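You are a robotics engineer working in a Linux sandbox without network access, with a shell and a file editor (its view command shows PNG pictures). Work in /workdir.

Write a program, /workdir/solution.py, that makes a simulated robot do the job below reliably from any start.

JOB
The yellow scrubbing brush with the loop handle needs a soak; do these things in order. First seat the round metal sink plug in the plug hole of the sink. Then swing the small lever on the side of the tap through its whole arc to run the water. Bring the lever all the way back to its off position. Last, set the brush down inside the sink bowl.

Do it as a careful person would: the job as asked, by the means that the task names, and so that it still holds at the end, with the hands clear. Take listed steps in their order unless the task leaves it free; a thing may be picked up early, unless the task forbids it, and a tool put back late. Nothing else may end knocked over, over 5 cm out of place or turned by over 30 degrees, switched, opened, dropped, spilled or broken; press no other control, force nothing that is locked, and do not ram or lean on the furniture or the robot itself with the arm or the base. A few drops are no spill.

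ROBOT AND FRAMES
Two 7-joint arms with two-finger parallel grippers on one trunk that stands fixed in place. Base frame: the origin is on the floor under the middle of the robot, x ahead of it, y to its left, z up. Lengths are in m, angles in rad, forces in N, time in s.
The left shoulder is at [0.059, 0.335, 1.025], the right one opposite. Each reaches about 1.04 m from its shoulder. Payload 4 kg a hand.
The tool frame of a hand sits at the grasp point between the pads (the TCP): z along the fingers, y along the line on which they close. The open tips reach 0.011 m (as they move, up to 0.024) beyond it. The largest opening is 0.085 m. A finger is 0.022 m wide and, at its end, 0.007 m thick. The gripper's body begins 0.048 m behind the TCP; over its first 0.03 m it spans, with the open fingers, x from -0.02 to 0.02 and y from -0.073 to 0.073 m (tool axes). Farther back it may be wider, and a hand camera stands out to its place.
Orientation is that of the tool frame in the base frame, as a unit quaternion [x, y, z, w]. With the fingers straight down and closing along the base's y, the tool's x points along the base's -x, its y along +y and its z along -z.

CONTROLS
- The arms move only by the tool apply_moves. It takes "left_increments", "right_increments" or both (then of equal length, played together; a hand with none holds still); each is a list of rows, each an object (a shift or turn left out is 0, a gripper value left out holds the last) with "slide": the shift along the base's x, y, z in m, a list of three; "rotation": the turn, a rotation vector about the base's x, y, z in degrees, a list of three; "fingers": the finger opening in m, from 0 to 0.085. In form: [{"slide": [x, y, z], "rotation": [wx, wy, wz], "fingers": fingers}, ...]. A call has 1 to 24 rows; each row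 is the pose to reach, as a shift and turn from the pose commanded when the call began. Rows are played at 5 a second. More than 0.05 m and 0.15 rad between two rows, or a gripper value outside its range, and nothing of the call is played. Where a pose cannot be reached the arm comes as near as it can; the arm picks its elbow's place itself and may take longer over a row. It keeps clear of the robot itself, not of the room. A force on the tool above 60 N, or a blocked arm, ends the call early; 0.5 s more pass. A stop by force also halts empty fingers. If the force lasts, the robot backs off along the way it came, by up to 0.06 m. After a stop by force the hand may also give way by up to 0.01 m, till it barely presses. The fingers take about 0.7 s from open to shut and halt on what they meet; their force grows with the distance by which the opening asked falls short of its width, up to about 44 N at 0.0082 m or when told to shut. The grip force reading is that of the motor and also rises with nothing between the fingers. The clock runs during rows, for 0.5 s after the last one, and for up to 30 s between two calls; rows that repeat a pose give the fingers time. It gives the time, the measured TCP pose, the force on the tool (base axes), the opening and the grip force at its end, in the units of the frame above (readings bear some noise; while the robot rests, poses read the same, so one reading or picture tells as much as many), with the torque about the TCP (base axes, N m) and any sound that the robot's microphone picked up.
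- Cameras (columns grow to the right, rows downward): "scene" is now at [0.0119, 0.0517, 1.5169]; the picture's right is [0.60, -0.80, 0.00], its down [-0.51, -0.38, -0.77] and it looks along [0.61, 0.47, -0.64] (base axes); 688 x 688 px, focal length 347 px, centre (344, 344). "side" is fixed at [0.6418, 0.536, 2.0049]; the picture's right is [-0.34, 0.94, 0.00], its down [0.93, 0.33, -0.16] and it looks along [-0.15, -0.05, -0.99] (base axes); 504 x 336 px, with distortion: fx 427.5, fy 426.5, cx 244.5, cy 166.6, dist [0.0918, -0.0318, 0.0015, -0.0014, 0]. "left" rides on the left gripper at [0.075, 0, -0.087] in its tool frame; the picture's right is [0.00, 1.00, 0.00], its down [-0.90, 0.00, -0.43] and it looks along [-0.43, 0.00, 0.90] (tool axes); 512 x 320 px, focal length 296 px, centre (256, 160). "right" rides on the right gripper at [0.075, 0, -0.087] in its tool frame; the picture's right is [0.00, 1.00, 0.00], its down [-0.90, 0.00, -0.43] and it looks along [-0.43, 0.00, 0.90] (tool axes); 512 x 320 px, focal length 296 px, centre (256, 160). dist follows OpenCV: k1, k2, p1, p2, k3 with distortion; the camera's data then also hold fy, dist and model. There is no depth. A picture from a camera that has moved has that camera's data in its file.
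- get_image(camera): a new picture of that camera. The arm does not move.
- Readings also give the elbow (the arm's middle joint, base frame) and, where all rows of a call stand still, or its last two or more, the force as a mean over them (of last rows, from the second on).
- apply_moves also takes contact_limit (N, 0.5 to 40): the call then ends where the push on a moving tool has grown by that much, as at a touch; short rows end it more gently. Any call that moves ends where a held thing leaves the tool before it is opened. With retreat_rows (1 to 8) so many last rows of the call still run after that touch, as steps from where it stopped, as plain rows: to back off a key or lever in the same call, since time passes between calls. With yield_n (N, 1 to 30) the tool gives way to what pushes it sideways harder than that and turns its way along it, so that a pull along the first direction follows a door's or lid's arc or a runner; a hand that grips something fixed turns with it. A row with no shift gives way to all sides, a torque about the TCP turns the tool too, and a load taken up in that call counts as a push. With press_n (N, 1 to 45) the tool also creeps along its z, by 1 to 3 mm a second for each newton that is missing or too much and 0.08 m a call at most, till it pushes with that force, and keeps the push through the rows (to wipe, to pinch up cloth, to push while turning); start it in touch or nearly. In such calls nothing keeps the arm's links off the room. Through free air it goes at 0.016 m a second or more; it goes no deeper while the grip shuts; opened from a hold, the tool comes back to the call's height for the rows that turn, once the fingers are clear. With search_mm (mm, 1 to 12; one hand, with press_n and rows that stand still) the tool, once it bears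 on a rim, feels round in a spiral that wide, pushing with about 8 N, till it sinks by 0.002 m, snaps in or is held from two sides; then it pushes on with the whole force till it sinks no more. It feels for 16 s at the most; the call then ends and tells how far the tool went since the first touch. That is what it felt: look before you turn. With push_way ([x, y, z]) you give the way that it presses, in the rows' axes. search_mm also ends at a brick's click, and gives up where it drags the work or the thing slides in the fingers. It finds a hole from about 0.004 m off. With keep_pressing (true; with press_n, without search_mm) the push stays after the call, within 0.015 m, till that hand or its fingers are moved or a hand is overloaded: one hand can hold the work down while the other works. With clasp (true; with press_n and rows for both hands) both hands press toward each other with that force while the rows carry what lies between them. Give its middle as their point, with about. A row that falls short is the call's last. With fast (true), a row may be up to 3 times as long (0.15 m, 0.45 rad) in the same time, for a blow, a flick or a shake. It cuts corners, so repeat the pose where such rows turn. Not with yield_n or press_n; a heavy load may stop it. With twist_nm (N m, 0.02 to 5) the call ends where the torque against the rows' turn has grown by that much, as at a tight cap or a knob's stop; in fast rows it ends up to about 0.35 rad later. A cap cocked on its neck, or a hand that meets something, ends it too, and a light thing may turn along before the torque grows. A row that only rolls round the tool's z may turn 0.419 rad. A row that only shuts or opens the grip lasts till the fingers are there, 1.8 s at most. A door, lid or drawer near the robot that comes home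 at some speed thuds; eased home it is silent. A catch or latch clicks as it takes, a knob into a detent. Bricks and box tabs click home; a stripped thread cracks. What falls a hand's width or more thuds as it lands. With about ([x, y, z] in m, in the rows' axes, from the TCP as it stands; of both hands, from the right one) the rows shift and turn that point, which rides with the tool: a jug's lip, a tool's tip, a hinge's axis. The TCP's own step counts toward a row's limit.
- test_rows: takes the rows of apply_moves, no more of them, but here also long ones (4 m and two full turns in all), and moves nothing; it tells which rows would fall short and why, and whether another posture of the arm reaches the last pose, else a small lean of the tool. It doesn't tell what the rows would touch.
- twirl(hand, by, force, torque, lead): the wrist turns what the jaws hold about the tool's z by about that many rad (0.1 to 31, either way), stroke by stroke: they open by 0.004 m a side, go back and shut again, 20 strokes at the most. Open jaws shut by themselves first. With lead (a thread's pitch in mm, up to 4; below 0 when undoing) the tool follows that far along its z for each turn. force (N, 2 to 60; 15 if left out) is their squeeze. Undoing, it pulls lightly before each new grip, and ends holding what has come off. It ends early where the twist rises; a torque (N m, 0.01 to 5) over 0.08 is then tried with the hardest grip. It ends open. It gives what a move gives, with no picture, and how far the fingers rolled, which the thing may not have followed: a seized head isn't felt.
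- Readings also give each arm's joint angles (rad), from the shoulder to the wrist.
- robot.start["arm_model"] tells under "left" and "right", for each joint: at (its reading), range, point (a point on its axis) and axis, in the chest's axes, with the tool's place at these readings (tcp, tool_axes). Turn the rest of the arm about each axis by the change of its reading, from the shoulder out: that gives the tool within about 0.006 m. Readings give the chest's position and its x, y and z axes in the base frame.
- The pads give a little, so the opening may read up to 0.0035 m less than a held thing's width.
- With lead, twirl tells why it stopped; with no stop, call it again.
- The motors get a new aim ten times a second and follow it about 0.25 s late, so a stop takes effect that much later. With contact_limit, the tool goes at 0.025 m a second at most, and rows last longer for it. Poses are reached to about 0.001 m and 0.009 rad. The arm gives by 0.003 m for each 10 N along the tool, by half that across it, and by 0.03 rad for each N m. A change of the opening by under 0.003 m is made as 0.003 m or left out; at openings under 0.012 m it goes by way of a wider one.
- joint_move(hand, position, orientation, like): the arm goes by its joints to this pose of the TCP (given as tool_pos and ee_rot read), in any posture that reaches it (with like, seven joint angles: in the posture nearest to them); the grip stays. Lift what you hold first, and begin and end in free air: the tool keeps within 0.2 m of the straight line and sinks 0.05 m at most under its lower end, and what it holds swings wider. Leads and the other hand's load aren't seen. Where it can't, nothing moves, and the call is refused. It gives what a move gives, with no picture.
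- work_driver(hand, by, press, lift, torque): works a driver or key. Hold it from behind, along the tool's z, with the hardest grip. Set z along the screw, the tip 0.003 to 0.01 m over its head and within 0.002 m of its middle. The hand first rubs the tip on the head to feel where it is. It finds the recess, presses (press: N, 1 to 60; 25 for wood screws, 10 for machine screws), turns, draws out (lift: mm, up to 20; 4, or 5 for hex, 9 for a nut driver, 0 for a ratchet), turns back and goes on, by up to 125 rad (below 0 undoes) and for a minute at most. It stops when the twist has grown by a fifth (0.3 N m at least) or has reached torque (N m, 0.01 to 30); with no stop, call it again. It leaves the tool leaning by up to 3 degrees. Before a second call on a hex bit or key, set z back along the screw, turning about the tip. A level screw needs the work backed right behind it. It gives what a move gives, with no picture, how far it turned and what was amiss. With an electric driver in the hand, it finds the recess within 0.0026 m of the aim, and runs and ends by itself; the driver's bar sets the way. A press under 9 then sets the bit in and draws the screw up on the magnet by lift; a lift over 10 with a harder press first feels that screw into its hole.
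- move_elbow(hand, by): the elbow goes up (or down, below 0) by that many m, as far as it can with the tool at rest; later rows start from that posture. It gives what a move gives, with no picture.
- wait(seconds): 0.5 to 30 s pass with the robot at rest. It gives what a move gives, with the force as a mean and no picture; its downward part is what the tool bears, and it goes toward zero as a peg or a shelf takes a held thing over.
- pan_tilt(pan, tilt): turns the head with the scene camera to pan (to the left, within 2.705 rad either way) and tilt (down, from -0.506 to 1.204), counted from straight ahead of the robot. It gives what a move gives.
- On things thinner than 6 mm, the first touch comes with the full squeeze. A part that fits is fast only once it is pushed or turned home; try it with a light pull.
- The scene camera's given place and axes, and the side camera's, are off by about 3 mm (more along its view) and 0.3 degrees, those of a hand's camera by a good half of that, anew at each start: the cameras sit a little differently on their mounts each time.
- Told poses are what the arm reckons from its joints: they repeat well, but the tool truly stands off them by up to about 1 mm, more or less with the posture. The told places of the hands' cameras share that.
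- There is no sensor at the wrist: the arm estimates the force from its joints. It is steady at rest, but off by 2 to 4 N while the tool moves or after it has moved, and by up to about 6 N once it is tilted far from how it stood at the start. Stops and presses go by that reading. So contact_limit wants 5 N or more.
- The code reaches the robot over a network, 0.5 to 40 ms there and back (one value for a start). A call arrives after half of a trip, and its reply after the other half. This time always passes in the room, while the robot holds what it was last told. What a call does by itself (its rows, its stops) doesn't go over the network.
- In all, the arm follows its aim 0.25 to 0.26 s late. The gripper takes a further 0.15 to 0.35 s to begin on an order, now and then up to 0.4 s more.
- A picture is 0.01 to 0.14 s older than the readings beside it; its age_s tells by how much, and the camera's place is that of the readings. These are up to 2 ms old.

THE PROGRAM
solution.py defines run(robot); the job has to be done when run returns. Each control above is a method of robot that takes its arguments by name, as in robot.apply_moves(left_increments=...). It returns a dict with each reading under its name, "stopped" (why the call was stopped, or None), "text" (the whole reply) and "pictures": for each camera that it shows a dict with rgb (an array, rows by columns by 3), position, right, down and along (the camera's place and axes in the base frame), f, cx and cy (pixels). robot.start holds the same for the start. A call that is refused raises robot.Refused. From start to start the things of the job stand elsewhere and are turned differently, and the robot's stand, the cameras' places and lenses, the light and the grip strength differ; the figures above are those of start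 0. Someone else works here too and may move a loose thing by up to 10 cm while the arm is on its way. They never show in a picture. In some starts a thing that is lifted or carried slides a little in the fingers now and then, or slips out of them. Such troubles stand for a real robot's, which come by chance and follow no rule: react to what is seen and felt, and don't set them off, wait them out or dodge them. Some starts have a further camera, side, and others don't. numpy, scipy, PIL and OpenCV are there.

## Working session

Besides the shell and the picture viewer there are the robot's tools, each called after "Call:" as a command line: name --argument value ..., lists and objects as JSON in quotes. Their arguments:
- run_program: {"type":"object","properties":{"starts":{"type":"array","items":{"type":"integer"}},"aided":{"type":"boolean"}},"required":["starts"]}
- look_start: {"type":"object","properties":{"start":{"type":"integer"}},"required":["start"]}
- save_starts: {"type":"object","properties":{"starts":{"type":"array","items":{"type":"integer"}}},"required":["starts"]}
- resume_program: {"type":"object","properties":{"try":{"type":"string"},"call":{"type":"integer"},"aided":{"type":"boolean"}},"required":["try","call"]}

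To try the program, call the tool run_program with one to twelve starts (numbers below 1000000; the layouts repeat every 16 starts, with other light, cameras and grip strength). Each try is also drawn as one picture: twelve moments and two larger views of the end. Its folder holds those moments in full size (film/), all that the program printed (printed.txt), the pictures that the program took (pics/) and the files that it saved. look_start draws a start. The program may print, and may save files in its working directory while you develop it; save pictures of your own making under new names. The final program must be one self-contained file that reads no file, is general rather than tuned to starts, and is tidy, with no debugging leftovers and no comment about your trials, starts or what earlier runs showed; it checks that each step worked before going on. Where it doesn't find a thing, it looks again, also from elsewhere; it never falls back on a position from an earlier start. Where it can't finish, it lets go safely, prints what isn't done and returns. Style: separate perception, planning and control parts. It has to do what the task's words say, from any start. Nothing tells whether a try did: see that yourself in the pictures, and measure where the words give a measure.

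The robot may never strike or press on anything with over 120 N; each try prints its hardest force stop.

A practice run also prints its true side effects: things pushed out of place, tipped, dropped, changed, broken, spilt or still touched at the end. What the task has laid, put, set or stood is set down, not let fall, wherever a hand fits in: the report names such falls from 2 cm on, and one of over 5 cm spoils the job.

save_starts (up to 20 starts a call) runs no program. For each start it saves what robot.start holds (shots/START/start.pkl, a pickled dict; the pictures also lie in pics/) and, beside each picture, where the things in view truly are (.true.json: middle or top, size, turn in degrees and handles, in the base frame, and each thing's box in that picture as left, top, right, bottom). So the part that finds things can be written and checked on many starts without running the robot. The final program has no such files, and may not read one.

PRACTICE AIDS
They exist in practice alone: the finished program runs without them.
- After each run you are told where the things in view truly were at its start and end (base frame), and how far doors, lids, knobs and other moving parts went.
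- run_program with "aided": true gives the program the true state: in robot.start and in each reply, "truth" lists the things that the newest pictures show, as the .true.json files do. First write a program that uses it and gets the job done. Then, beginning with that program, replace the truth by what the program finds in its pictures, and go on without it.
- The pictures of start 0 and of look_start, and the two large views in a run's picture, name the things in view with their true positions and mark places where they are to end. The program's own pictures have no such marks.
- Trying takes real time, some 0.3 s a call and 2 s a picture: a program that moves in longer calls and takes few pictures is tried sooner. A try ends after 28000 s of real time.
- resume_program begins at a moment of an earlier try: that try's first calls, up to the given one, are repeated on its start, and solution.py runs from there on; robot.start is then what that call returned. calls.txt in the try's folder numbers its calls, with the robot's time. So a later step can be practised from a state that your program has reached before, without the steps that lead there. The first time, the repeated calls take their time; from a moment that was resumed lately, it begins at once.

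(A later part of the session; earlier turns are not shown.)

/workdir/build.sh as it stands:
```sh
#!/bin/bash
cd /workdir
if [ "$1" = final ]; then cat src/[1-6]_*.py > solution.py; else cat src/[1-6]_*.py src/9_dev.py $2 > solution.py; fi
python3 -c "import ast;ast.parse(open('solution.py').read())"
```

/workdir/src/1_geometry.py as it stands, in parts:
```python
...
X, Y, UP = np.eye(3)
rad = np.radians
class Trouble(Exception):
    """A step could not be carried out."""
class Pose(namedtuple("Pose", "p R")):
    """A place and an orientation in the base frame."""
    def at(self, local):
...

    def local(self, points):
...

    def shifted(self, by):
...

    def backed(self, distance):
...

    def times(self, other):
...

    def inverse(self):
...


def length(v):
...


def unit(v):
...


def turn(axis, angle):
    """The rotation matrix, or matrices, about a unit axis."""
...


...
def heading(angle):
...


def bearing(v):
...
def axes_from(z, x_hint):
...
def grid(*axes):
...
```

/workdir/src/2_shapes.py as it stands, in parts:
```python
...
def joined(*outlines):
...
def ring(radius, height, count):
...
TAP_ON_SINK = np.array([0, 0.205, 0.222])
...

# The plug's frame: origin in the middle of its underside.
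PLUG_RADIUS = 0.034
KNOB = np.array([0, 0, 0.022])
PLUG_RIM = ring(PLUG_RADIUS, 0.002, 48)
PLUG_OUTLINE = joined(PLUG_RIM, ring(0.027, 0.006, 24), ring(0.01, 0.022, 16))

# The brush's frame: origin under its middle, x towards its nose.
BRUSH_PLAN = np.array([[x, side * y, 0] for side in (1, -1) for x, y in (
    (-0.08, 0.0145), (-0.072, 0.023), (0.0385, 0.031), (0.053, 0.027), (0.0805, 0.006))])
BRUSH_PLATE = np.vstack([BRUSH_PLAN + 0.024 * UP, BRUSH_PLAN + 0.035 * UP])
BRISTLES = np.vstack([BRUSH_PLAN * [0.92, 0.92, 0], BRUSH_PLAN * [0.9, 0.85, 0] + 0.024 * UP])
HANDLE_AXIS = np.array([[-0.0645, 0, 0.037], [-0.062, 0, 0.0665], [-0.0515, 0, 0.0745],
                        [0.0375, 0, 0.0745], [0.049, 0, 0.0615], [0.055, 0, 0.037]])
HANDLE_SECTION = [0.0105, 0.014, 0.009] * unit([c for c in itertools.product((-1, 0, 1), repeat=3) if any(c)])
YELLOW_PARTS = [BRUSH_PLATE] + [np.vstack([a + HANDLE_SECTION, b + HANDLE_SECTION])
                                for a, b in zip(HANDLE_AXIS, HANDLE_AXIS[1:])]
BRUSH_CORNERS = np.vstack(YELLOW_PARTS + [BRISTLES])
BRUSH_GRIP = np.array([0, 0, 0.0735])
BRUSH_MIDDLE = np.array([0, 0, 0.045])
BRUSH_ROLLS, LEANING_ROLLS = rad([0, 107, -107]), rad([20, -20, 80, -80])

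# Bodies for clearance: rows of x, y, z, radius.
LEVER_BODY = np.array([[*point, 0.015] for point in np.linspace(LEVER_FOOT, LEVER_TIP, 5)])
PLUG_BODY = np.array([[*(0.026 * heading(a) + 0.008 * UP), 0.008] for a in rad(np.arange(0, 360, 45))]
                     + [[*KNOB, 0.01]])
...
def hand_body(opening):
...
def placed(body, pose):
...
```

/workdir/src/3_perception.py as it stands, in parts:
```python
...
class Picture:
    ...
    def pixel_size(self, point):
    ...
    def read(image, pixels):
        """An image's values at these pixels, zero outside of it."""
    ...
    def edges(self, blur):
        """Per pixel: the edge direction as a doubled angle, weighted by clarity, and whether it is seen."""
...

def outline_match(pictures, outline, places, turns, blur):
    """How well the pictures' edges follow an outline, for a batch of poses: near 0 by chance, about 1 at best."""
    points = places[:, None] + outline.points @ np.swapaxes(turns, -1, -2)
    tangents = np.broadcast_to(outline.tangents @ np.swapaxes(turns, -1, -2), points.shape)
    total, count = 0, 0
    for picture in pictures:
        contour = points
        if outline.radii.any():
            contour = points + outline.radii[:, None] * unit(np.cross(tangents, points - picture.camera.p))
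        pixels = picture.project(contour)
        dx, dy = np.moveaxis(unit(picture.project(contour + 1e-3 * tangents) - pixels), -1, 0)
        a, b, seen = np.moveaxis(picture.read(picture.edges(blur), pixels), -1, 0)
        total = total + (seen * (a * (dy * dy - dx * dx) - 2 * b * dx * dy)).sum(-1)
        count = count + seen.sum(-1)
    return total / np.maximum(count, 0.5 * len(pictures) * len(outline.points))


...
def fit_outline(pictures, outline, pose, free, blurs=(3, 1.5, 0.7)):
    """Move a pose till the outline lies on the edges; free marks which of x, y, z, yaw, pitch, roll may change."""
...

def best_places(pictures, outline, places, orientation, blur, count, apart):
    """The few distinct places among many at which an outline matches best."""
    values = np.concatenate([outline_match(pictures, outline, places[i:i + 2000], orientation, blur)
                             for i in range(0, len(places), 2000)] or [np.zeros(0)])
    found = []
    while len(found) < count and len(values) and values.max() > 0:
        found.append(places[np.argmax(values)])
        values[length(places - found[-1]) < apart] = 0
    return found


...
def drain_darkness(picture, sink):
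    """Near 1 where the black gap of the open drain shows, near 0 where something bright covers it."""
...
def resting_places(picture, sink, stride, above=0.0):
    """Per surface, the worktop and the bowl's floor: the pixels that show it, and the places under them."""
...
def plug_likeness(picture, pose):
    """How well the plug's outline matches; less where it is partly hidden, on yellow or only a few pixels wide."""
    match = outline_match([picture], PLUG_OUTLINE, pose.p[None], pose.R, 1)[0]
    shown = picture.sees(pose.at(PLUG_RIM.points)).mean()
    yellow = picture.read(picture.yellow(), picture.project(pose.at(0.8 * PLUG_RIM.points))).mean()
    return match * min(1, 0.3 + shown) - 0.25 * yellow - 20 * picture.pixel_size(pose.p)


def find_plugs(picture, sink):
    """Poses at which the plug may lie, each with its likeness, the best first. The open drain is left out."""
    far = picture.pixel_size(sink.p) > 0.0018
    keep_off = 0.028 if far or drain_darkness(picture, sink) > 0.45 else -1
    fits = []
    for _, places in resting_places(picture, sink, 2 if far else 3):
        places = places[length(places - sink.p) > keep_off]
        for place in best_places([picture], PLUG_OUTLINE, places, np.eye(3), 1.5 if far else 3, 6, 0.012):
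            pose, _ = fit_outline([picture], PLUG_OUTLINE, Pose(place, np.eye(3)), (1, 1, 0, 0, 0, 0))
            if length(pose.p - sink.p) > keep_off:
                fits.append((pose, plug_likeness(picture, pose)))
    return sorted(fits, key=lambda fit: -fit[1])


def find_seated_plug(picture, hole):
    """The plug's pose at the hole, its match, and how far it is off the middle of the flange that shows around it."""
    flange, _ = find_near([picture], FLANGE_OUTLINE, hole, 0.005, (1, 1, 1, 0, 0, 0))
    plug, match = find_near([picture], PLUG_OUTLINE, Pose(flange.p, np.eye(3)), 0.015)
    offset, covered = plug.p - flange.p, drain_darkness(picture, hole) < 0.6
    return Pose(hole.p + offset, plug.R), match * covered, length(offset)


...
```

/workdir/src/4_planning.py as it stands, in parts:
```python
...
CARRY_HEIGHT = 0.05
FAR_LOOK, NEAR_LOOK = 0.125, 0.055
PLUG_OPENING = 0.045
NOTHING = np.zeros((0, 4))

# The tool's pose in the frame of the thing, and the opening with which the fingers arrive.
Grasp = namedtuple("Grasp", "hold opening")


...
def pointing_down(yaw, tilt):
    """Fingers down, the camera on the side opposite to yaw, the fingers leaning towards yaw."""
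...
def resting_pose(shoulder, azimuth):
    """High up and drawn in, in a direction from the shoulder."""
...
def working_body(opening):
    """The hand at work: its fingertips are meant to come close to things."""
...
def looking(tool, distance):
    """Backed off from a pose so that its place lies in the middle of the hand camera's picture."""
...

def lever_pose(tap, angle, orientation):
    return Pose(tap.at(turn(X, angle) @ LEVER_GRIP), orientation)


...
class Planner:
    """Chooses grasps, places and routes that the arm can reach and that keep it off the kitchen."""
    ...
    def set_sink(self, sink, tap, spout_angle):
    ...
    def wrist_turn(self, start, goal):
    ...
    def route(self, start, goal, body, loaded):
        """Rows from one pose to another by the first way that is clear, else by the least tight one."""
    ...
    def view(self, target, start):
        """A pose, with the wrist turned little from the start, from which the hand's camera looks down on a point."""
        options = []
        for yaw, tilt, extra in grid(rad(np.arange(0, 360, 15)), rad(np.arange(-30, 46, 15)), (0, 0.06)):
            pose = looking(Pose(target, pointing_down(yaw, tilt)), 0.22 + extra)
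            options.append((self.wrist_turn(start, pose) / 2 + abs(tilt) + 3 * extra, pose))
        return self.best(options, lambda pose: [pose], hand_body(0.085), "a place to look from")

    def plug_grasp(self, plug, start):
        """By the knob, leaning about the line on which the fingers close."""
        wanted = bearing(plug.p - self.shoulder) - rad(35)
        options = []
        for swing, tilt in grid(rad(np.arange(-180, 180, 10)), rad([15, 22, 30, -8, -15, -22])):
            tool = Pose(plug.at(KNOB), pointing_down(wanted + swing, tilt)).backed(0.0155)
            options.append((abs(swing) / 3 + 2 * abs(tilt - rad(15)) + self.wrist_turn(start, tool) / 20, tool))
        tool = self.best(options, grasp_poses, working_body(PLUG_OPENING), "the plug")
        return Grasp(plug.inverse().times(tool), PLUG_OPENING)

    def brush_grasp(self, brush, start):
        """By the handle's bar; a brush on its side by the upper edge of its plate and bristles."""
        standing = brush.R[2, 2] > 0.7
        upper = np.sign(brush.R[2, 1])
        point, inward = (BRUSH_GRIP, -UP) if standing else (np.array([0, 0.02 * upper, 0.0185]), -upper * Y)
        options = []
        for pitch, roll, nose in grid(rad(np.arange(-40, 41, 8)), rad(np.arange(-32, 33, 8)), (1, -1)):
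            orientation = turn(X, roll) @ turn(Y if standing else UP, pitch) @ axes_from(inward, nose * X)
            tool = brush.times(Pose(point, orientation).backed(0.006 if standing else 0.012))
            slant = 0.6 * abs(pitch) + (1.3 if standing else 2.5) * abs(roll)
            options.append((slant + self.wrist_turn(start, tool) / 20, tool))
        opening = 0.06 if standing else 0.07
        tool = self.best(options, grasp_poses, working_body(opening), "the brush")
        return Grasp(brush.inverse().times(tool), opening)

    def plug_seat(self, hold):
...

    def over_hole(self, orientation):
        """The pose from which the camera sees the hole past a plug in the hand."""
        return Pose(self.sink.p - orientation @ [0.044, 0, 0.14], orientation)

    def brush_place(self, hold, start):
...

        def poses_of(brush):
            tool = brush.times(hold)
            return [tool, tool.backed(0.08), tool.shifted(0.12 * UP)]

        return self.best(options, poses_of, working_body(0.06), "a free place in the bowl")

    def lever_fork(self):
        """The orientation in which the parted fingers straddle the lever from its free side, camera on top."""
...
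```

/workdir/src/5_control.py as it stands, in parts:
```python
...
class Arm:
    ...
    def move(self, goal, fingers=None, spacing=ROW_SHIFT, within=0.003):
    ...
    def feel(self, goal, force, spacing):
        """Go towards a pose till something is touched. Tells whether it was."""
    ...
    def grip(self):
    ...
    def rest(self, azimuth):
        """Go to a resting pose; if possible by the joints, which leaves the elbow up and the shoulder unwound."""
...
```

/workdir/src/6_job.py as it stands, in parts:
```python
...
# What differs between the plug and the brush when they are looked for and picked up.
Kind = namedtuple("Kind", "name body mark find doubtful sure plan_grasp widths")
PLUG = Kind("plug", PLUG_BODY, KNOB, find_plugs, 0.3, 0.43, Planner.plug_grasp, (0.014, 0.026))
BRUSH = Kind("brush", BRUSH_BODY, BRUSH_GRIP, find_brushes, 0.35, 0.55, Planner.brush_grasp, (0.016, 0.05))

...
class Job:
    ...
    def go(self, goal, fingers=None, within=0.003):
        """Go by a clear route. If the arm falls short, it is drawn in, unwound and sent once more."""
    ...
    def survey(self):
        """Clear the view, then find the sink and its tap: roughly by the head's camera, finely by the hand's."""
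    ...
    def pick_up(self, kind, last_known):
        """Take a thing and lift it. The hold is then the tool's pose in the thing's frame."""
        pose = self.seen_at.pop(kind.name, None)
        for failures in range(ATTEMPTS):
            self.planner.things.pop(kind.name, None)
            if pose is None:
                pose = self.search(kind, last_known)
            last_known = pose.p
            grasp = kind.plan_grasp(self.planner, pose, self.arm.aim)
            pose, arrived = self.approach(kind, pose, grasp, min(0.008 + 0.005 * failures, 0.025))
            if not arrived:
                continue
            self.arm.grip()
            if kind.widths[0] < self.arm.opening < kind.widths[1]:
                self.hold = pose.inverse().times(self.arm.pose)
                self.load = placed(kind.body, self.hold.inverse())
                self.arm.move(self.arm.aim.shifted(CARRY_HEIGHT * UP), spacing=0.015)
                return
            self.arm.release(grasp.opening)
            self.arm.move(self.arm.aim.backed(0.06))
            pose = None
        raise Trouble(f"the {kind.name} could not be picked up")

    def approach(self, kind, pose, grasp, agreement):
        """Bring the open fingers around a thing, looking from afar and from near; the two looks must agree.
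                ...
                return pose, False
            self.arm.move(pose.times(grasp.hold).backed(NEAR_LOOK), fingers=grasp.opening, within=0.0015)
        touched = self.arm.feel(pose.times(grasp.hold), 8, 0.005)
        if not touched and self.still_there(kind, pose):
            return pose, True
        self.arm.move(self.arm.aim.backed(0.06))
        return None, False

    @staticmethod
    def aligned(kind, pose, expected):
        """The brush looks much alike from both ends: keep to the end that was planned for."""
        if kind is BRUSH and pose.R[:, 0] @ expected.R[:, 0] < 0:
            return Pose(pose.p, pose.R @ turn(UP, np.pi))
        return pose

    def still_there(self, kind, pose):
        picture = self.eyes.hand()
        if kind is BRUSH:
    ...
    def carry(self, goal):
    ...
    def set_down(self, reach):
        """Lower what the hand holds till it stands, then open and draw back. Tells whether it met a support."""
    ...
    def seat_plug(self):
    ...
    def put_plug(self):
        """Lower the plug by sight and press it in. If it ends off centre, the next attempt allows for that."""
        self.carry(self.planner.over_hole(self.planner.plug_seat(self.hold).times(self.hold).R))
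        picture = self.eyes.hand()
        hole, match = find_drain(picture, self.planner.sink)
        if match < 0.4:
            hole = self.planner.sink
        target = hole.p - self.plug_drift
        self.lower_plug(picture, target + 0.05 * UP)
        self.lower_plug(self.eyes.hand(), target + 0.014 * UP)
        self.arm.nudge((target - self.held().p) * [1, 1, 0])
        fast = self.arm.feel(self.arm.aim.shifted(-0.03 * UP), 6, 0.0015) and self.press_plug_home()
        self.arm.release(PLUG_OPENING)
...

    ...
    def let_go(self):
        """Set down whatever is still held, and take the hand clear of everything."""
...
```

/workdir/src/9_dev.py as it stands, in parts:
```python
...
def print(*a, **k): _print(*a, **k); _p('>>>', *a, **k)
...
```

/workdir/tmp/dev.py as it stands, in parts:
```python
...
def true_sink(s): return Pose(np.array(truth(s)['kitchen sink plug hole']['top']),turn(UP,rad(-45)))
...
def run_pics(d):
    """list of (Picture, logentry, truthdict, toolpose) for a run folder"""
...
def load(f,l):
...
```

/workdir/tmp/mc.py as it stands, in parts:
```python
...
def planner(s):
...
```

View /workdir/tmp/a.png

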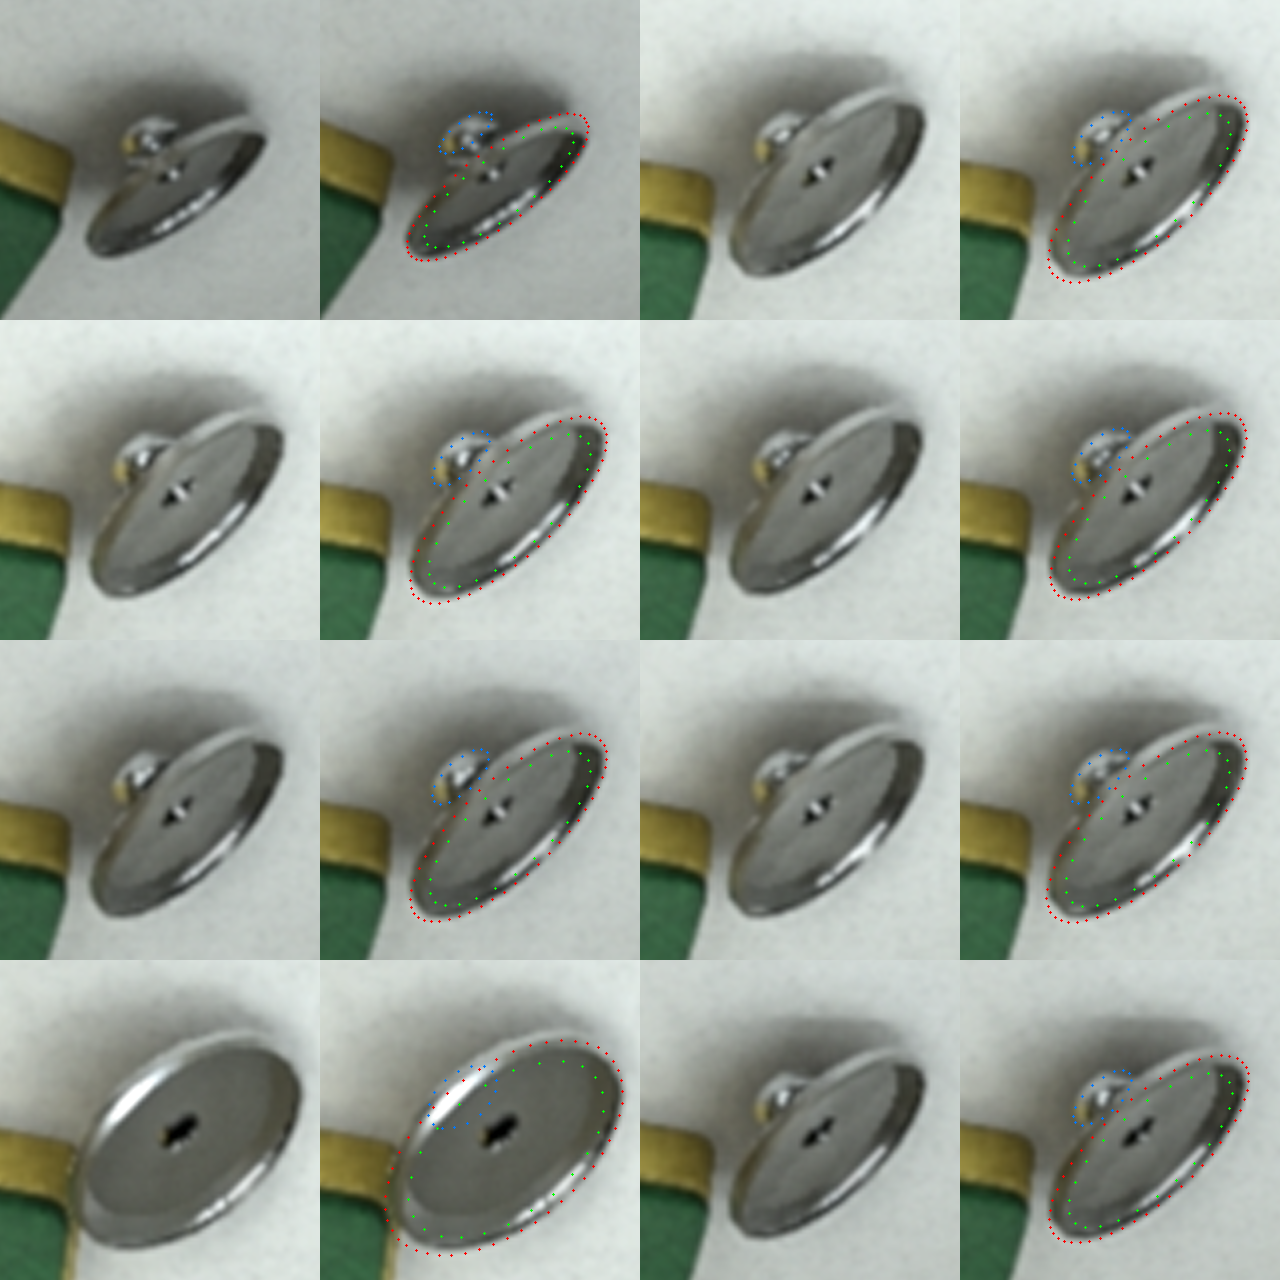

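```bash
cd /workdir && cp -r src tmp/src_v5 && python3 - <<'EOF'
def swap(p, old, new):
    s=open(p).read(); assert s.count(old)==1,(p,old); open(p,'w').write(s.replace(old,new))
swap('src/2_shapes.py','''# The plug's frame: origin in the middle of its underside.
PLUG_RADIUS = 0.034
''','''# The plug's frame: origin in the middle of its underside. Overturned, it rests on its rim and its knob, tilted about y.
PLUG_RADIUS, OVERTURNED_TILT = 0.034, rad(139)
''')
swap('src/2_shapes.py','''ring(0.01, 0.022, 16))
''','''ring(0.01, 0.022, 16))
UNDERSIDE_OUTLINE = joined(ring(0.033, 0.001, 48), ring(0.028, 0, 24), ring(0.01, 0.022, 8))


def resting_plug(place, yaw, tilt):
    """The plug's pose, tilted, with its disc over a place on a surface and its rim touching that."""
    height = PLUG_RADIUS * np.sin(tilt) + 0.006 * max(0, -np.cos(tilt))
    return Pose(place + height * UP, turn(UP, yaw) @ turn(Y, tilt))


def overturned(plug):
    return plug.R[2, 2] < 0


def plug_outline(plug):
    return UNDERSIDE_OUTLINE if overturned(plug) else PLUG_OUTLINE

''')
swap('src/3_perception.py','''    match = outline_match([picture], PLUG_OUTLINE, pose.p[None], pose.R, 1)[0]
''','''    match = outline_match([picture], plug_outline(pose), pose.p[None], pose.R, 1)[0]
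''')
swap('src/3_perception.py','''def find_seated_plug(''','''def overturned_plugs(picture, sink):
    """Poses in which the plug may lie on its rim and its knob."""
    for _, places in resting_places(picture, sink, 4, above=resting_plug(0, 0, OVERTURNED_TILT).p[2]):
        places, rough = places[length(places - sink.p) > 0.04], []
        for yaw in rad(np.arange(0, 360, 20)):
            lift, orientation = resting_plug(0, yaw, OVERTURNED_TILT)
            rough += [Pose(place, orientation)
                      for place in best_places([picture], UNDERSIDE_OUTLINE, places + lift, orientation, 3, 2, 0.03)]
        for pose in sorted(rough, key=lambda pose: -outline_match([picture], UNDERSIDE_OUTLINE, pose.p[None], pose.R, 3)[0])[:12]:
            yield fit_outline([picture], UNDERSIDE_OUTLINE, pose, (1, 1, 0, 1, 0, 0))[0]


def find_seated_plug(''')
EOF
cat > tmp/t31.py <<'EOF'
exec(open('/workdir/tmp/dev.py').read())
from multiprocessing import Pool
cv2.setNumThreads(1)
def one(a):
    d,f,l=a; pic,tool,T=load(f,l); s=int(d.split('start')[1])
    if 'plug' not in T: c=None
    else: c=np.array(T['plug']['centre'])
    sink=true_sink(s); sink=sink.shifted(np.array([-.001,-.002,.002])) if '030_start218' in d else sink
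    out=[]; t=time.time()
    up=find_plugs(pic,sink); ov=[(p,plug_likeness(pic,p)) for p in overturned_plugs(pic,sink)]
    for kind,fits in (('up',up),('ov',ov)):
        for p,m in fits:
            v=unit(pic.camera.p-p.p)
            out.append((d[-12:],f[-12:-9],kind,m,np.degrees(np.arcsin(v[2])),np.degrees(np.arcsin(abs(v@p.R[:,2]))),-1 if c is None else length(p.at([0,0,.0135])-c),T.get('plug',{}).get('tilt'),np.degrees(bearing(p.R[:,2])),sink.local(p.p).round(2).tolist(),time.time()-t))
    return out
jobs=[]
for d in sorted(glob.glob('/workdir/runs/0[123]*')):
    if not os.path.exists(d+'/log.json'): continue
    try: L=run_pics(d)
    except AssertionError: continue
    jobs+=[(d,f,l) for f,l in L if l['cam']=='left' and l.get('truth') and ('search' in l['who'] or ('approach' in l['who'] and 'seat_plug' in l['who'] and 'still' not in l['who']))]
print(len(jobs))
with Pool(os.cpu_count()) as P: R=sum(P.map(one,jobs),[])
pickle.dump(R,open('/workdir/tmp/t31.pkl','wb'))
EOF
nproc; time OMP_NUM_THREADS=1 OPENBLAS_NUM_THREADS=1 python3 tmp/t31.py && python3 - <<'EOF'
import pickle,numpy as np
R=pickle.load(open('/workdir/tmp/t31.pkl','rb'))
print('time',np.percentile([r[-1] for r in R],[50,95]))
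for kind in('up','ov'):
    F=[r for r in R if r[2]==kind and (r[6]>.03 or r[6]<0)]
    print(kind,'false max by elevation',[(e,round(max([r[3] for r in F if e<=r[4]<e+5] or [0]),2)) for e in range(10,60,5)],round(max(r[3] for r in F if r[4]>=60),2))
    print(kind,'false max by face angle (elev>35)',[(e,round(max([r[3] for r in F if e<=r[5]<e+10 and r[4]>35] or [0]),2)) for e in range(0,90,10)])
best={}
for r in R:
    if 0<=r[6]<.03: best.setdefault((r[0],r[1],r[7]),{}).setdefault(r[2],[]).append(r)
print('upright true: ov score minus up score', np.round(np.percentile([max(x[3] for x in v['ov'])-max(x[3] for x in v['up']) for k,v in best.items() if k[2]<10 and len(v)==2],[50,90,100]),2), 'min elev',min(max(v['up'],key=lambda x:x[3])[4] for k,v in best.items() if k[2]<10 and 'up' in v))
for k,v in best.items():
    if k[2]>100: print(k,[(round(x[3],2),round(x[8]),round(x[6]*1000)) for x in sorted(v.get('ov',[]),key=lambda x:-x[3])[:1]+[y for y in sorted(v.get('ov',[]),key=lambda x:-x[3]) if abs(y[8]+137)>30][:1]],'elev',[round(x[4]) for x in v.get('ov',[])[:1]],'up',round(max([x[3] for x in v.get('up',[])] or [0]),2))
EOF
```

```text
2
202
time [2.44082701 3.00267601]
up false max by elevation [(10, np.float64(0.56)), (15, np.float64(0.47)), (20, np.float64(0.46)), (25, np.float64(0.41)), (30, np.float64(0.41)), (35, np.float64(0.3)), (40, np.float64(0.35)), (45, np.float64(0.29)), (50, np.float64(0.44)), (55, np.float64(0.35))] 0.33
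up false max by face angle (elev>35) [(0, 0), (10, 0), (20, 0), (30, np.float64(0.3)), (40, np.float64(0.35)), (50, np.float64(0.44)), (60, np.float64(0.33)), (70, np.float64(0.28)), (80, np.float64(0.21))]
ov false max by elevation [(10, np.float64(0.66)), (15, np.float64(0.76)), (20, np.float64(0.82)), (25, np.float64(0.78)), (30, np.float64(0.93)), (35, np.float64(1.01)), (40, np.float64(1.01)), (45, np.float64(0.68)), (50, np.float64(0.63)), (55, np.float64(0.55))] 0.51
ov false max by face angle (elev>35) [(0, np.float64(1.01)), (10, np.float64(0.68)), (20, np.float64(0.54)), (30, np.float64(0.46)), (40, np.float64(0.41)), (50, np.float64(0.4)), (60, np.float64(0.4)), (70, np.float64(0.44)), (80, np.float64(0.44))]
upright true: ov score minus up score [-0.36 -0.26  0.15] min elev 33.33328303291663
('030_start218', '032', 139) [(np.float64(0.56), -138, 2), (np.float64(0.38), -94, 13)] elev [44] up 0.31
('030_start218', '036', 139) [(np.float64(0.59), -132, 3), (np.float64(0.44), -107, 8)] elev [47] up 0.31
('030_start218', '043', 139) [(np.float64(0.63), -137, 2), (np.float64(0.46), -100, 10)] elev [46] up 0.34
('030_start218', '055', 139) [(np.float64(0.51), -135, 6)] elev [42] up 0
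('030_start218', '067', 139) [(np.float64(0.62), -132, 3), (np.float64(0.45), -103, 10)] elev [46] up 0.34
('030_start218', '090', 139) [(np.float64(0.62), -132, 4)] elev [46] up 0.33
('030_start218', '093', 139) [(np.float64(0.6), -132, 4), (np.float64(0.44), -99, 9)] elev [47] up 0.32
('030_start218', '108', 139) [(np.float64(0.63), -132, 3)] elev [46] up 0.32
('030_start218', '125', 139) [(np.float64(0.39), -174, 7), (np.float64(0.39), -174, 7)] elev [58] up 0
('030_start218', '130', 139) [(np.float64(0.58), -133, 2)] elev [52] up 0.32
('030_start218', '133', 139) [(np.float64(0.64), -137, 2)] elev [46] up 0
('030_start218', '141', 139) [(np.float64(0.66), -132, 3)] elev [46] up 0
('030_start218', '149', 139) [(np.float64(0.61), -135, 2)] elev [67] up 0
('030_start218', '162', 139) [(np.float64(0.56), -132, 3)] elev [55] up 0
real	4m3.238s
user	6m37.934s
sys	1m9.141s
```

```bash
cd /workdir && python3 - <<'EOF'
def swap(p, old, new):
    s=open(p).read(); assert s.count(old)==1,(p,old); open(p,'w').write(s.replace(old,new))
P='src/3_perception.py'
swap('src/2_shapes.py',"joined(ring(0.033, 0.001, 48), ring(0.028, 0, 24), ring(0.01, 0.022, 8))","joined(ring(0.033, 0.001, 48), ring(0.028, 0, 16))")
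swap(P,'''def outline_match(pictures, outline, places, turns, blur):
    """How well the pictures' edges follow an outline, for a batch of poses: near 0 by chance, about 1 at best."""
''','''def outline_match(pictures, outline, places, turns, blur, curved=False):
    """How well the pictures' edges follow an outline, for a batch of poses: near 0 by chance, about 1 at best.

    With curved, edges that all run one way count for nothing, so that wires cannot pass for a slim ellipse.
    """
''')
swap(P,'''        a, b, seen = np.moveaxis(picture.read(picture.edges(blur), pixels), -1, 0)
        total = total + (seen * (a * (dy * dy - dx * dx) - 2 * b * dx * dy)).sum(-1)
''','''        wanted = np.stack([dy * dy - dx * dx, -2 * dx * dy])
        if curved:
            wanted -= wanted.mean(-1, keepdims=True)
        a, b, seen = np.moveaxis(picture.read(picture.edges(blur), pixels), -1, 0)
        total = total + (seen * (a * wanted[0] + b * wanted[1])).sum(-1)
''')
swap(P,'''def best_places(pictures, outline, places, orientation, blur, count, apart):''','''def best_places(pictures, outline, places, orientation, blur, count, apart, curved=False):''')
swap(P,'''places[i:i + 2000], orientation, blur)''','''places[i:i + 2000], orientation, blur, curved)''')
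swap(P,'''plug_outline(pose), pose.p[None], pose.R, 1)[0]''','''plug_outline(pose), pose.p[None], pose.R, 1, curved=True)[0]''')
s=open(P).read(); a=s.index('def overturned_plugs'); b=s.index('def find_seated_plug')
s=s[:a]+'''def overturned_plugs(picture, sink):
    """Poses in which the plug may lie on its rim and its knob."""
    for _, places in resting_places(picture, sink, 4, above=resting_plug(0, 0, OVERTURNED_TILT).p[2]):
        places = places[length(places - sink.p) > 0.04]
        for yaw in rad(np.arange(0, 360, 20)):
            lift, tilted = resting_plug(0, yaw, OVERTURNED_TILT)
            for place in best_places([picture], UNDERSIDE_OUTLINE, places + lift, tilted, 3, 2, 0.03, curved=True):
                yield fit_outline([picture], UNDERSIDE_OUTLINE, Pose(place, tilted), (1, 1, 0, 1, 0, 0))[0]


'''+s[b:]
open(P,'w').write(s)
EOF
cat > tmp/t31s.py <<'EOF'
import pickle,numpy as np
R=pickle.load(open('/workdir/tmp/t31.pkl','rb')); r2=lambda x: round(float(x),2)
print('time',np.percentile([r[-1] for r in R],[50,95]))
for kind in('up','ov'):
    F=[r for r in R if r[2]==kind and (r[6]>.03 or r[6]<0)]
    print(kind,'false max by elevation',[(e,r2(max([r[3] for r in F if e<=r[4]<e+10] or [0]))) for e in range(10,90,10)])
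    print(kind,'false max by face angle',[(e,r2(max([r[3] for r in F if e<=r[5]<e+10 and r[4]>30] or [0]))) for e in range(0,90,10)])
    seen=set()
    for r in sorted(F,key=lambda r:-r[3]):
        if r[:2] not in seen and len(seen)<5: seen.add(r[:2]); print('   ',r[0],r[1],r2(r[3]),'el',round(r[4]),'face',round(r[5]),'d',r2(r[6]),r[9])
best={}
for r in R:
    if 0<=r[6]<.03: best.setdefault((r[0],r[1],r[7]),{}).setdefault(r[2],[]).append(r)
U=[(max([x[3] for x in v.get('up',[])] or [0]),max([x[3] for x in v.get('ov',[])] or [0]),k) for k,v in best.items() if k[2]<10]
print('upright true pct',np.round(np.percentile([u[0] for u in U],[0,2,10,50]),2),'ov on upright pct',np.round(np.percentile([u[1] for u in U],[50,90,100]),2),'low:',[(r2(a),r2(b),k[:2]) for a,b,k in sorted(U)[:5]])
for k,v in best.items():
    if k[2]>100 and 'ov' in v:
        o=sorted(v['ov'],key=lambda x:-x[3]); print(k[:2],[(r2(x[3]),round(x[8]),round(x[6]*1000)) for x in o[:1]+[y for y in o if abs((y[8]-o[0][8]+180)%360-180)>30][:1]],'face',round(o[0][5]),'up',r2(max([x[3] for x in v.get('up',[])] or [0])))
EOF
time OMP_NUM_THREADS=1 OPENBLAS_NUM_THREADS=1 python3 tmp/t31.py && python3 tmp/t31s.py
```

```text
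202
time [3.05342925 3.65879126]
up false max by elevation [(10, 0.23), (20, 0.31), (30, 0.34), (40, 0.29), (50, 0.42), (60, 0.33), (70, 0.29), (80, 0.21)]
up false max by face angle [(0, 0.0), (10, 0.0), (20, 0.0), (30, 0.34), (40, 0.29), (50, 0.42), (60, 0.33), (70, 0.29), (80, 0.21)]
    015_start113 016 0.42 el 50 face 50 d 0.33 [0.18, -0.11, 0.0]
    s/013_start8 096 0.34 el 31 face 31 d 0.6 [0.57, -0.09, 0.17]
    029_start221 019 0.34 el 32 face 32 d 0.17 [0.5, -0.12, 0.17]
    s/013_start7 075 0.33 el 62 face 62 d 0.56 [0.51, -0.16, 0.17]
    /010_start13 014 0.32 el 32 face 32 d 0.17 [0.5, -0.12, 0.17]
ov false max by elevation [(10, 0.58), (20, 0.49), (30, 0.46), (40, 0.53), (50, 0.62), (60, 0.46), (70, 0.47), (80, 0.37)]
ov false max by face angle [(0, 0.12), (10, 0.3), (20, 0.39), (30, 0.47), (40, 0.46), (50, 0.53), (60, 0.46), (70, 0.62), (80, 0.61)]
    /013_start11 029 0.62 el 54 face 76 d 0.35 [0.0, -0.02, 0.03]
    s/011_start8 041 0.62 el 51 face 73 d 0.34 [-0.01, -0.02, 0.03]
    030_start218 055 0.58 el 15 face 55 d 0.49 [0.77, 0.22, 0.2]
    s/011_start8 045 0.53 el 46 face 58 d 0.35 [-0.01, -0.03, 0.03]
    030_start218 145 0.49 el 23 face 52 d 0.4 [0.64, 0.22, 0.2]
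upright true pct [0.   0.03 0.58 0.7 ] ov on upright pct [0.38 0.44 0.54] low: [(0.0, 0.38, ('/011_start10', '086')), (0.0, 0.39, ('s/013_start8', '096')), (0.0, 0.53, ('/013_start11', '090')), (0.06, 0.0, ('s/011_start5', '027')), (0.46, 0.27, ('/013_start11', '029'))]
('030_start218', '032') [(0.43, -96, 14)] face 41 up 0.29
('030_start218', '036') [(0.58, -137, 2), (0.35, -46, 3)] face 23 up 0.31
('030_start218', '043') [(0.59, -138, 2)] face 22 up 0.33
('030_start218', '055') [(0.5, -136, 6), (0.28, -78, 14)] face 35 up 0.0
('030_start218', '067') [(0.57, -138, 2), (0.51, -103, 11)] face 22 up 0.33
('030_start218', '090') [(0.58, -137, 2), (0.5, -105, 11)] face 22 up 0.32
('030_start218', '093') [(0.58, -138, 2), (0.49, -105, 12)] face 23 up 0.31
('030_start218', '108') [(0.59, -138, 2), (0.36, -46, 2)] face 22 up 0.31
('030_start218', '116') [(0.63, -142, 2), (0.45, -22, 6)] face 40 up 0.0
('030_start218', '125') [(0.42, -145, 2), (0.29, 165, 5)] face 51 up 0.0
('030_start218', '130') [(0.61, -135, 2), (0.42, -18, 5)] face 36 up 0.33
('030_start218', '133') [(0.61, -137, 2), (0.35, -16, 4)] face 23 up 0.0
('030_start218', '141') [(0.62, -137, 2), (0.51, -105, 12)] face 23 up 0.0
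('030_start218', '149') [(0.68, -135, 2), (0.44, 17, 7)] face 37 up 0.0
('030_start218', '162') [(0.63, -142, 2), (0.43, -10, 12)] face 39 up 0.0
real	4m47.559s
user	8m49.499s
sys	0m32.550s
```

```bash
cd /workdir && python3 - <<'EOF'
def swap(p, old, new):
    s=open(p).read(); assert s.count(old)==1,(p,old); open(p,'w').write(s.replace(old,new))
P='src/3_perception.py'
s=open(P).read(); a=s.index('def find_plugs'); b=s.index('def find_seated_plug')
s=s[:a]+'''def upright_plugs(picture, sink):
    """Poses in which the plug may lie with its knob up. The open drain is left out."""
    far = picture.pixel_size(sink.p) > 0.0018
    keep_off = 0.028 if far or drain_darkness(picture, sink) > 0.45 else -1
    for _, places in resting_places(picture, sink, 2 if far else 3):
        places = places[length(places - sink.p) > keep_off]
        for place in best_places([picture], PLUG_OUTLINE, places, np.eye(3), 1.5 if far else 3, 6, 0.012):
            pose, _ = fit_outline([picture], PLUG_OUTLINE, Pose(place, np.eye(3)), (1, 1, 0, 0, 0, 0))
            if length(pose.p - sink.p) > keep_off:
                yield pose


def overturned_plugs(picture, sink):
    """Poses in which the plug may lie on its rim and its knob, at places seen from near and from well above."""
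    for _, places in resting_places(picture, sink, 3, above=resting_plug(0, 0, OVERTURNED_TILT).p[2]):
        places = places[(picture.pixel_size(places) < 0.0016) & (unit(picture.camera.p - places)[:, 2] > 0.5)]
        for yaw in rad(np.arange(0, 360, 15)):
            lift, tilted = resting_plug(0, yaw, OVERTURNED_TILT)
            for place in best_places([picture], UNDERSIDE_OUTLINE, places + lift, tilted, 3, 2, 0.03, curved=True):
                pose, _ = fit_outline([picture], UNDERSIDE_OUTLINE, Pose(place, tilted), (1, 1, 0, 1, 0, 0))
                if length((pose.p - sink.p)[:2]) > 0.045:
                    yield pose


def find_plugs(picture, sink):
    """Poses in which the plug may lie, each with its likeness, the best first. Overturned, it needs a better match."""
    fits = [(pose, plug_likeness(picture, pose)) for pose in upright_plugs(picture, sink)]
    if all(likeness < 0.5 for _, likeness in fits):
        fits += [(pose, plug_likeness(picture, pose) - 0.08) for pose in overturned_plugs(picture, sink)]
    return sorted(fits, key=lambda fit: -fit[1])


'''+s[b:]
open(P,'w').write(s)

P='src/4_planning.py'
swap(P,'''FAR_LOOK, NEAR_LOOK = 0.125, 0.055
''','''FAR_LOOK, NEAR_LOOK, SEARCH_HEIGHT = 0.125, 0.055, 0.17
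''')
swap(P,'''# The tool's pose in the frame of the thing, and the opening with which the fingers arrive.
Grasp = namedtuple("Grasp", "hold opening")
''','''# The tool's pose in the frame of the thing, the opening with which the fingers arrive, and the least and
# the greatest opening that tell of a proper grip.
Grasp = namedtuple("Grasp", "hold opening widths")
''')
swap(P,'''        """A pose, with the wrist turned little from the start, from which the hand's camera looks down on a point."""
        options = []
        for yaw, tilt, extra in grid(rad(np.arange(0, 360, 15)), rad(np.arange(-30, 46, 15)), (0, 0.06)):
            pose = looking(Pose(target, pointing_down(yaw, tilt)), 0.22 + extra)
            options.append((self.wrist_turn(start, pose) / 2 + abs(tilt) + 3 * extra, pose))
''','''        """A pose from which the hand's camera looks down on a point, high enough to clear what may stand there."""
        options = []
        for yaw, tilt, extra in grid(rad(np.arange(0, 360, 15)), rad(np.arange(-30, 46, 15)), (0, 0.06, 0.12)):
            pose = looking(Pose(target, pointing_down(yaw, tilt)), 0.22 + extra)
            if pose.p[2] - target[2] > SEARCH_HEIGHT:
                options.append((self.wrist_turn(start, pose) / 2 + abs(tilt) + 3 * extra, pose))
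''')
swap(P,'''        """By the knob, leaning about the line on which the fingers close."""
''','''        return self.disc_grasp(plug, start) if overturned(plug) else self.knob_grasp(plug, start)

    def knob_grasp(self, plug, start):
        """By the knob, leaning about the line on which the fingers close."""
''')
swap(P,'''        return Grasp(plug.inverse().times(tool), PLUG_OPENING)
''','''        return Grasp(plug.inverse().times(tool), PLUG_OPENING, (0.014, 0.026))

    def disc_grasp(self, plug, start):
        """Across the disc of an overturned plug, leaning far over its high side so as to tip it up afterwards."""
        across, options = plug.R[:, 1], []
        for lean, side in grid(rad(np.arange(-30, 56, 5)), (1, -1)):
            inward = turn(across, lean) @ -UP
            tool = Pose(plug.at(0.002 * UP), axes_from(inward, side * np.cross(across, inward))).backed(0.002)
            options.append((4 * (rad(55) - lean) + self.wrist_turn(start, tool) / 20, tool))
        tool = self.best(options, lambda tool: [tool, tool.backed(NEAR_LOOK), tool.shifted(CARRY_HEIGHT * UP)],
                         working_body(0.085), "the overturned plug")
        return Grasp(plug.inverse().times(tool), 0.085, (0.06, 0.074))
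''')
swap(P,'''        return Grasp(brush.inverse().times(tool), opening)
''','''        return Grasp(brush.inverse().times(tool), opening, (0.016, 0.05))
''')
swap(P,'''    def over_hole(self, orientation):''','''    def plug_rest(self, hold, start):
        """Where in the bowl to let go of an overturned plug: tipped up so far that it settles with its knob up,
        or else as it is, with room over its high side for a better grasp."""
        options = []
        for x, y, yaw in grid((-0.14, -0.09, 0.09, 0.14), (-0.1, -0.03, 0.04), rad(np.arange(0, 360, 15))):
            place, inwards = self.sink.at([x, y, 0]), -np.sign(x) * self.sink.R[:, 0] @ heading(yaw)
            tilts = [(3 * tilt, tilt) for tilt in rad([25, 35, 45, 55])] + [(8 - 2 * inwards - 9 * y, OVERTURNED_TILT)]
            for cost, tilt in tilts:
                plug = resting_plug(place, yaw, tilt)
                options.append((cost + self.wrist_turn(start, plug.times(hold)) / 10, plug))
        return self.best(options, lambda plug: setting_poses(plug.times(hold)), working_body(0.085),
                         "a place to turn the plug over")

    def over_hole(self, orientation):''')
swap(P,'''
        def poses_of(brush):
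            tool = brush.times(hold)
            return [tool, tool.backed(0.08), tool.shifted(0.12 * UP)]

        return self.best(options, poses_of, working_body(0.06), "a free place in the bowl")
''','''        return self.best(options, lambda brush: setting_poses(brush.times(hold)), working_body(0.06),
                         "a free place in the bowl")
''')
swap(P,'''def lever_pose(tap, angle, orientation):''','''def setting_poses(tool):
    return [tool, tool.backed(0.08), tool.shifted(0.12 * UP)]


def lever_pose(tap, angle, orientation):''')

P='src/6_job.py'
swap(P,'''doubtful sure plan_grasp widths")''','''doubtful sure plan_grasp")''')
swap(P,'''Planner.plug_grasp, (0.014, 0.026))''','''Planner.plug_grasp)''')
swap(P,'''Planner.brush_grasp, (0.016, 0.05))''','''Planner.brush_grasp)''')
swap(P,'''            pose, arrived = self.approach(kind, pose, grasp, min(0.008 + 0.005 * failures, 0.025))
''','''            if kind is PLUG and overturned(pose):
                pose, arrived = self.approach_disc(pose, grasp)
            else:
                pose, arrived = self.approach(kind, pose, grasp, min(0.008 + 0.005 * failures, 0.025))
''')
swap(P,'''if kind.widths[0] < self.arm.opening < kind.widths[1]:''','''if grasp.widths[0] < self.arm.opening < grasp.widths[1]:''')
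swap(P,'''    @staticmethod
    def aligned(''','''    def approach_disc(self, plug, grasp):
        """The same for an overturned plug. On the way in it shows only its edge, so the hand goes by touch."""
        self.planner.things[PLUG.name] = placed(PLUG.body, plug)
        self.go(plug.times(grasp.hold).backed(NEAR_LOOK), fingers=grasp.opening, within=0.0015)
        self.planner.things.pop(PLUG.name)
        if not self.arm.feel(plug.times(grasp.hold), 8, 0.005):
            return plug, True
        self.arm.move(self.arm.aim.backed(0.06))
        return None, False

    @staticmethod
    def aligned(''')
swap(P,'''        self.carry(self.planner.over_hole(''','''        if self.arm.opening > PLUG_OPENING:
            self.carry(self.planner.plug_rest(self.hold, self.arm.aim).times(self.hold).shifted(0.04 * UP))
            self.set_down(0.06)
            raise Trouble("it was upside down and had to be turned")
        self.carry(self.planner.over_hole(''')
swap('src/2_shapes.py','''def plug_outline(plug):
    return UNDERSIDE_OUTLINE if overturned(plug) else PLUG_OUTLINE

''','')
swap('src/3_perception.py','''    match = outline_match([picture], plug_outline(pose), pose.p[None], pose.R, 1, curved=True)[0]
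''','''    outline = UNDERSIDE_OUTLINE if overturned(pose) else PLUG_OUTLINE
    match = outline_match([picture], outline, pose.p[None], pose.R, 1, curved=True)[0]
''')
EOF
sed -n '/^def overturned(/,/^BRUSH_PLAN/p' src/2_shapes.py
cat > tmp/mc2.py <<'EOF'
exec(open('/workdir/tmp/dev.py').read())
rng=np.random.default_rng(int(sys.argv[1])); import collections; C=collections.Counter()
for i in range(int(sys.argv[2])):
    sink=true_sink(0); P=Planner(np.array([.059,.335,1.025])); P.set_sink(sink,Pose(sink.at(TAP_ON_SINK),sink.R),rad(20))
    bowl=rng.random()<.4
    place=sink.at([rng.uniform(-.17,.17),rng.uniform(-.16,.1),0] if bowl else [rng.uniform(.3,.5),rng.uniform(-.28,0),.17])
    plug=resting_plug(place,rng.uniform(0,6.28),OVERTURNED_TILT); log=[]; t=time.time()
    try:
        for stage in range(3):
            start=P.view(plug.p,resting_pose(P.shoulder,rad(40)))
            g=P.plug_grasp(plug,start); tool=plug.times(g.hold); P.things['plug']=placed(PLUG_BODY,plug)
            P.route(start,tool.backed(NEAR_LOOK),hand_body(.085),False); P.things.pop('plug')
            up=tool.shifted(CARRY_HEIGHT*UP); rest=P.plug_rest(g.hold,up)
            P.route(up,rest.times(g.hold).shifted(.04*UP),np.vstack([hand_body(.067),placed(PLUG_BODY,g.hold.inverse())]),True)
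            tilt=round(np.degrees(np.arccos(rest.R[2,2]))); log.append((round(float(np.degrees(np.arcsin(-tool.R[:,2]@unit(plug.R[:,2]*[1,1,0]))))),tilt,sink.local(rest.p)[:2].round(2).tolist()))
            if tilt<90:
                P.route(rest.times(g.hold).backed(.09),P.view(rest.p,rest.times(g.hold).backed(.09)),hand_body(.085),False); break
            plug=rest
        res=f'ok{stage}' if tilt<90 else 'stuck'
    except Trouble as e: res=str(e)
    C[('bowl' if bowl else 'top',res)]+=1
    if i<6 or res[:2]!='ok': print(bowl,sink.local(place).round(2),log,res,round(time.time()-t,1))
print(C)
EOF
python3 tmp/mc2.py 0 60
```

```text
def overturned(plug):
    return plug.R[2, 2] < 0



# The brush's frame: origin under its middle, x towards its nose.
BRUSH_PLAN = np.array([[x, side * y, 0] for side in (1, -1) for x, y in (
False [ 0.35 -0.27  0.17] [(30, 55, [0.14, 0.04])] ok0 1.4
False [ 0.48 -0.11  0.17] [(55, 55, [0.14, -0.03])] ok0 1.0
False [ 0.49 -0.05  0.17] [(-5, 139, [-0.09, 0.04]), (10, 139, [-0.09, 0.04]), (50, 55, [0.09, 0.04])] ok2 3.6
False [ 0.31 -0.08  0.17] [(25, 55, [0.14, -0.1])] ok0 1.6
False [ 0.41 -0.2   0.17] [(50, 55, [-0.09, -0.03])] ok0 1.1
True [-0.13  0.01  0.  ] [(15, 139, [-0.09, -0.03]), (35, 139, [0.09, 0.04]), (50, 55, [-0.09, -0.03])] ok2 4.2
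True [0.08 0.08 0.  ] [(-25, 139, [-0.09, 0.04]), (5, 139, [-0.09, 0.04]), (10, 139, [-0.09, 0.04])] stuck 3.3
True [0.12 0.1  0.  ] [] the hand cannot reach the overturned plug 0.1
True [0.16 0.07 0.  ] [] the hand cannot reach the overturned plug 0.1
True [-0.02 -0.03  0.  ] [(-5, 139, [-0.09, 0.04]), (5, 139, [-0.09, 0.04]), (10, 139, [-0.09, 0.04])] stuck 3.4
False [ 0.49 -0.02  0.17] [] the hand cannot reach the overturned plug 0.1
True [0.09 0.09 0.  ] [] the hand cannot reach the overturned plug 0.1
True [ 0.08 -0.14  0.  ] [] the hand cannot reach the overturned plug 0.1
Counter({('top', 'ok0'): 23, ('top', 'ok1'): 11, ('bowl', 'ok1'): 10, ('top', 'ok2'): 4, ('bowl', 'the hand cannot reach the overturned plug'): 4, ('bowl', 'ok0'): 3, ('bowl', 'ok2'): 2, ('bowl', 'stuck'): 2, ('top', 'the hand cannot reach the overturned plug'): 1})
```

```bash
cd /workdir && python3 - <<'EOF'
def swap(p, old, new):
    s=open(p).read(); assert s.count(old)==1,(p,old); open(p,'w').write(s.replace(old,new))
swap('src/2_shapes.py','''    return plug.R[2, 2] < 0



''','''    return plug.R[2, 2] < 0


''')
P='src/4_planning.py'
swap(P,'''def setting_poses(tool):''','''def disc_pose(plug, lean, side):
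    """The fingers across an overturned plug's disc, the hand leaning over its high side; side 1 has the camera on top."""
    across = plug.R[:, 1]
    inward = turn(across, lean) @ -UP
    return Pose(plug.at(0.002 * UP), axes_from(inward, side * np.cross(across, inward))).backed(0.002)


def setting_poses(tool):''')
s=open(P).read(); a=s.index('    def disc_grasp'); b=s.index('        tool = self.best(options, lambda tool: [tool, tool.backed(NEAR_LOOK)')
s=s[:a]+'''    def disc_grasp(self, plug, start):
        """An overturned plug is taken with as much lean as may be, which is the room for tipping it up afterwards."""
        options = []
        for lean, side in grid(rad(np.arange(-45, 56, 5)), (1, -1)):
            tool = disc_pose(plug, lean, side)
            options.append((4 * (rad(55) - lean) + self.wrist_turn(start, tool) / 20, tool))
'''+s[b:]
a=s.index('    def plug_rest'); b=s.index('    def over_hole')
s=s[:a]+'''    def plug_rest(self, hold, start):
        """Where in the bowl to let go of an overturned plug: tipped up so far that it settles with its knob up,
        or else as it is, with room over its high side for a better grasp."""
        options, tilts = [], [*rad([25, 35, 45, 55]), OVERTURNED_TILT]
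        for x, y, yaw, tilt in grid((-0.14, -0.09, 0.09, 0.14), (-0.1, -0.03, 0.04), rad(np.arange(0, 360, 15)), tilts):
            plug = resting_plug(self.sink.at([x, y, 0]), yaw, tilt)
            options.append((3 * tilt + self.wrist_turn(start, plug.times(hold)) / 10, plug))

        def poses_of(plug):
            return setting_poses(plug.times(hold)) + ([disc_pose(plug, rad(50), 1)] if overturned(plug) else [])

        return self.best(options, poses_of, working_body(0.085), "a place to turn the plug over")

'''+s[b:]
open(P,'w').write(s)
EOF
python3 tmp/mc2.py 0 100 | tail -12
cat > tmp/resume_plug.py <<'EOF'

# ---- DEV experiment: survey, then the plug only
def run(robot):
    job = Job(robot)
    try:
        job.survey(); job.seat_plug()
    except Trouble as t: print('FAILED', t)
    job.let_go()
EOF
./build.sh dev tmp/resume_plug.py; sed -n 22,25p runs/030_start218/calls.txt
```

```text
True [0.08 0.08 0.  ] [] the hand cannot reach a place to turn the plug over 1.4
True [0.12 0.1  0.  ] [] the hand cannot reach the overturned plug 0.1
True [0.16 0.07 0.  ] [] the hand cannot reach the overturned plug 0.1
False [ 0.49 -0.02  0.17] [] the hand cannot reach the overturned plug 0.1
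True [0.09 0.09 0.  ] [] the hand cannot reach the overturned plug 0.1
True [ 0.08 -0.14  0.  ] [] the hand cannot reach the overturned plug 0.1
True [0.07 0.05 0.  ] [] the hand cannot reach a place to turn the plug over 1.4
True [0.07 0.03 0.  ] [] the hand cannot reach the overturned plug 0.1
True [0.17 0.08 0.  ] [] the hand cannot reach the overturned plug 0.1
True [-0.16 -0.01  0.  ] [] the hand cannot reach the overturned plug 0.1
True [-0.1   0.09  0.  ] [] the hand cannot reach the overturned plug 0.1
Counter({('top', 'ok0'): 43, ('top', 'ok1'): 23, ('bowl', 'ok1'): 17, ('bowl', 'the hand cannot reach the overturned plug'): 8, ('bowl', 'ok0'): 5, ('bowl', 'the hand cannot reach a place to turn the plug over'): 2, ('bowl', 'ok2'): 1, ('top', 'the hand cannot reach the overturned plug'): 1})
22 31.3 s apply_moves
23 33.0 s apply_moves
24 34.0 s apply_moves
25 35.2 s apply_moves
```

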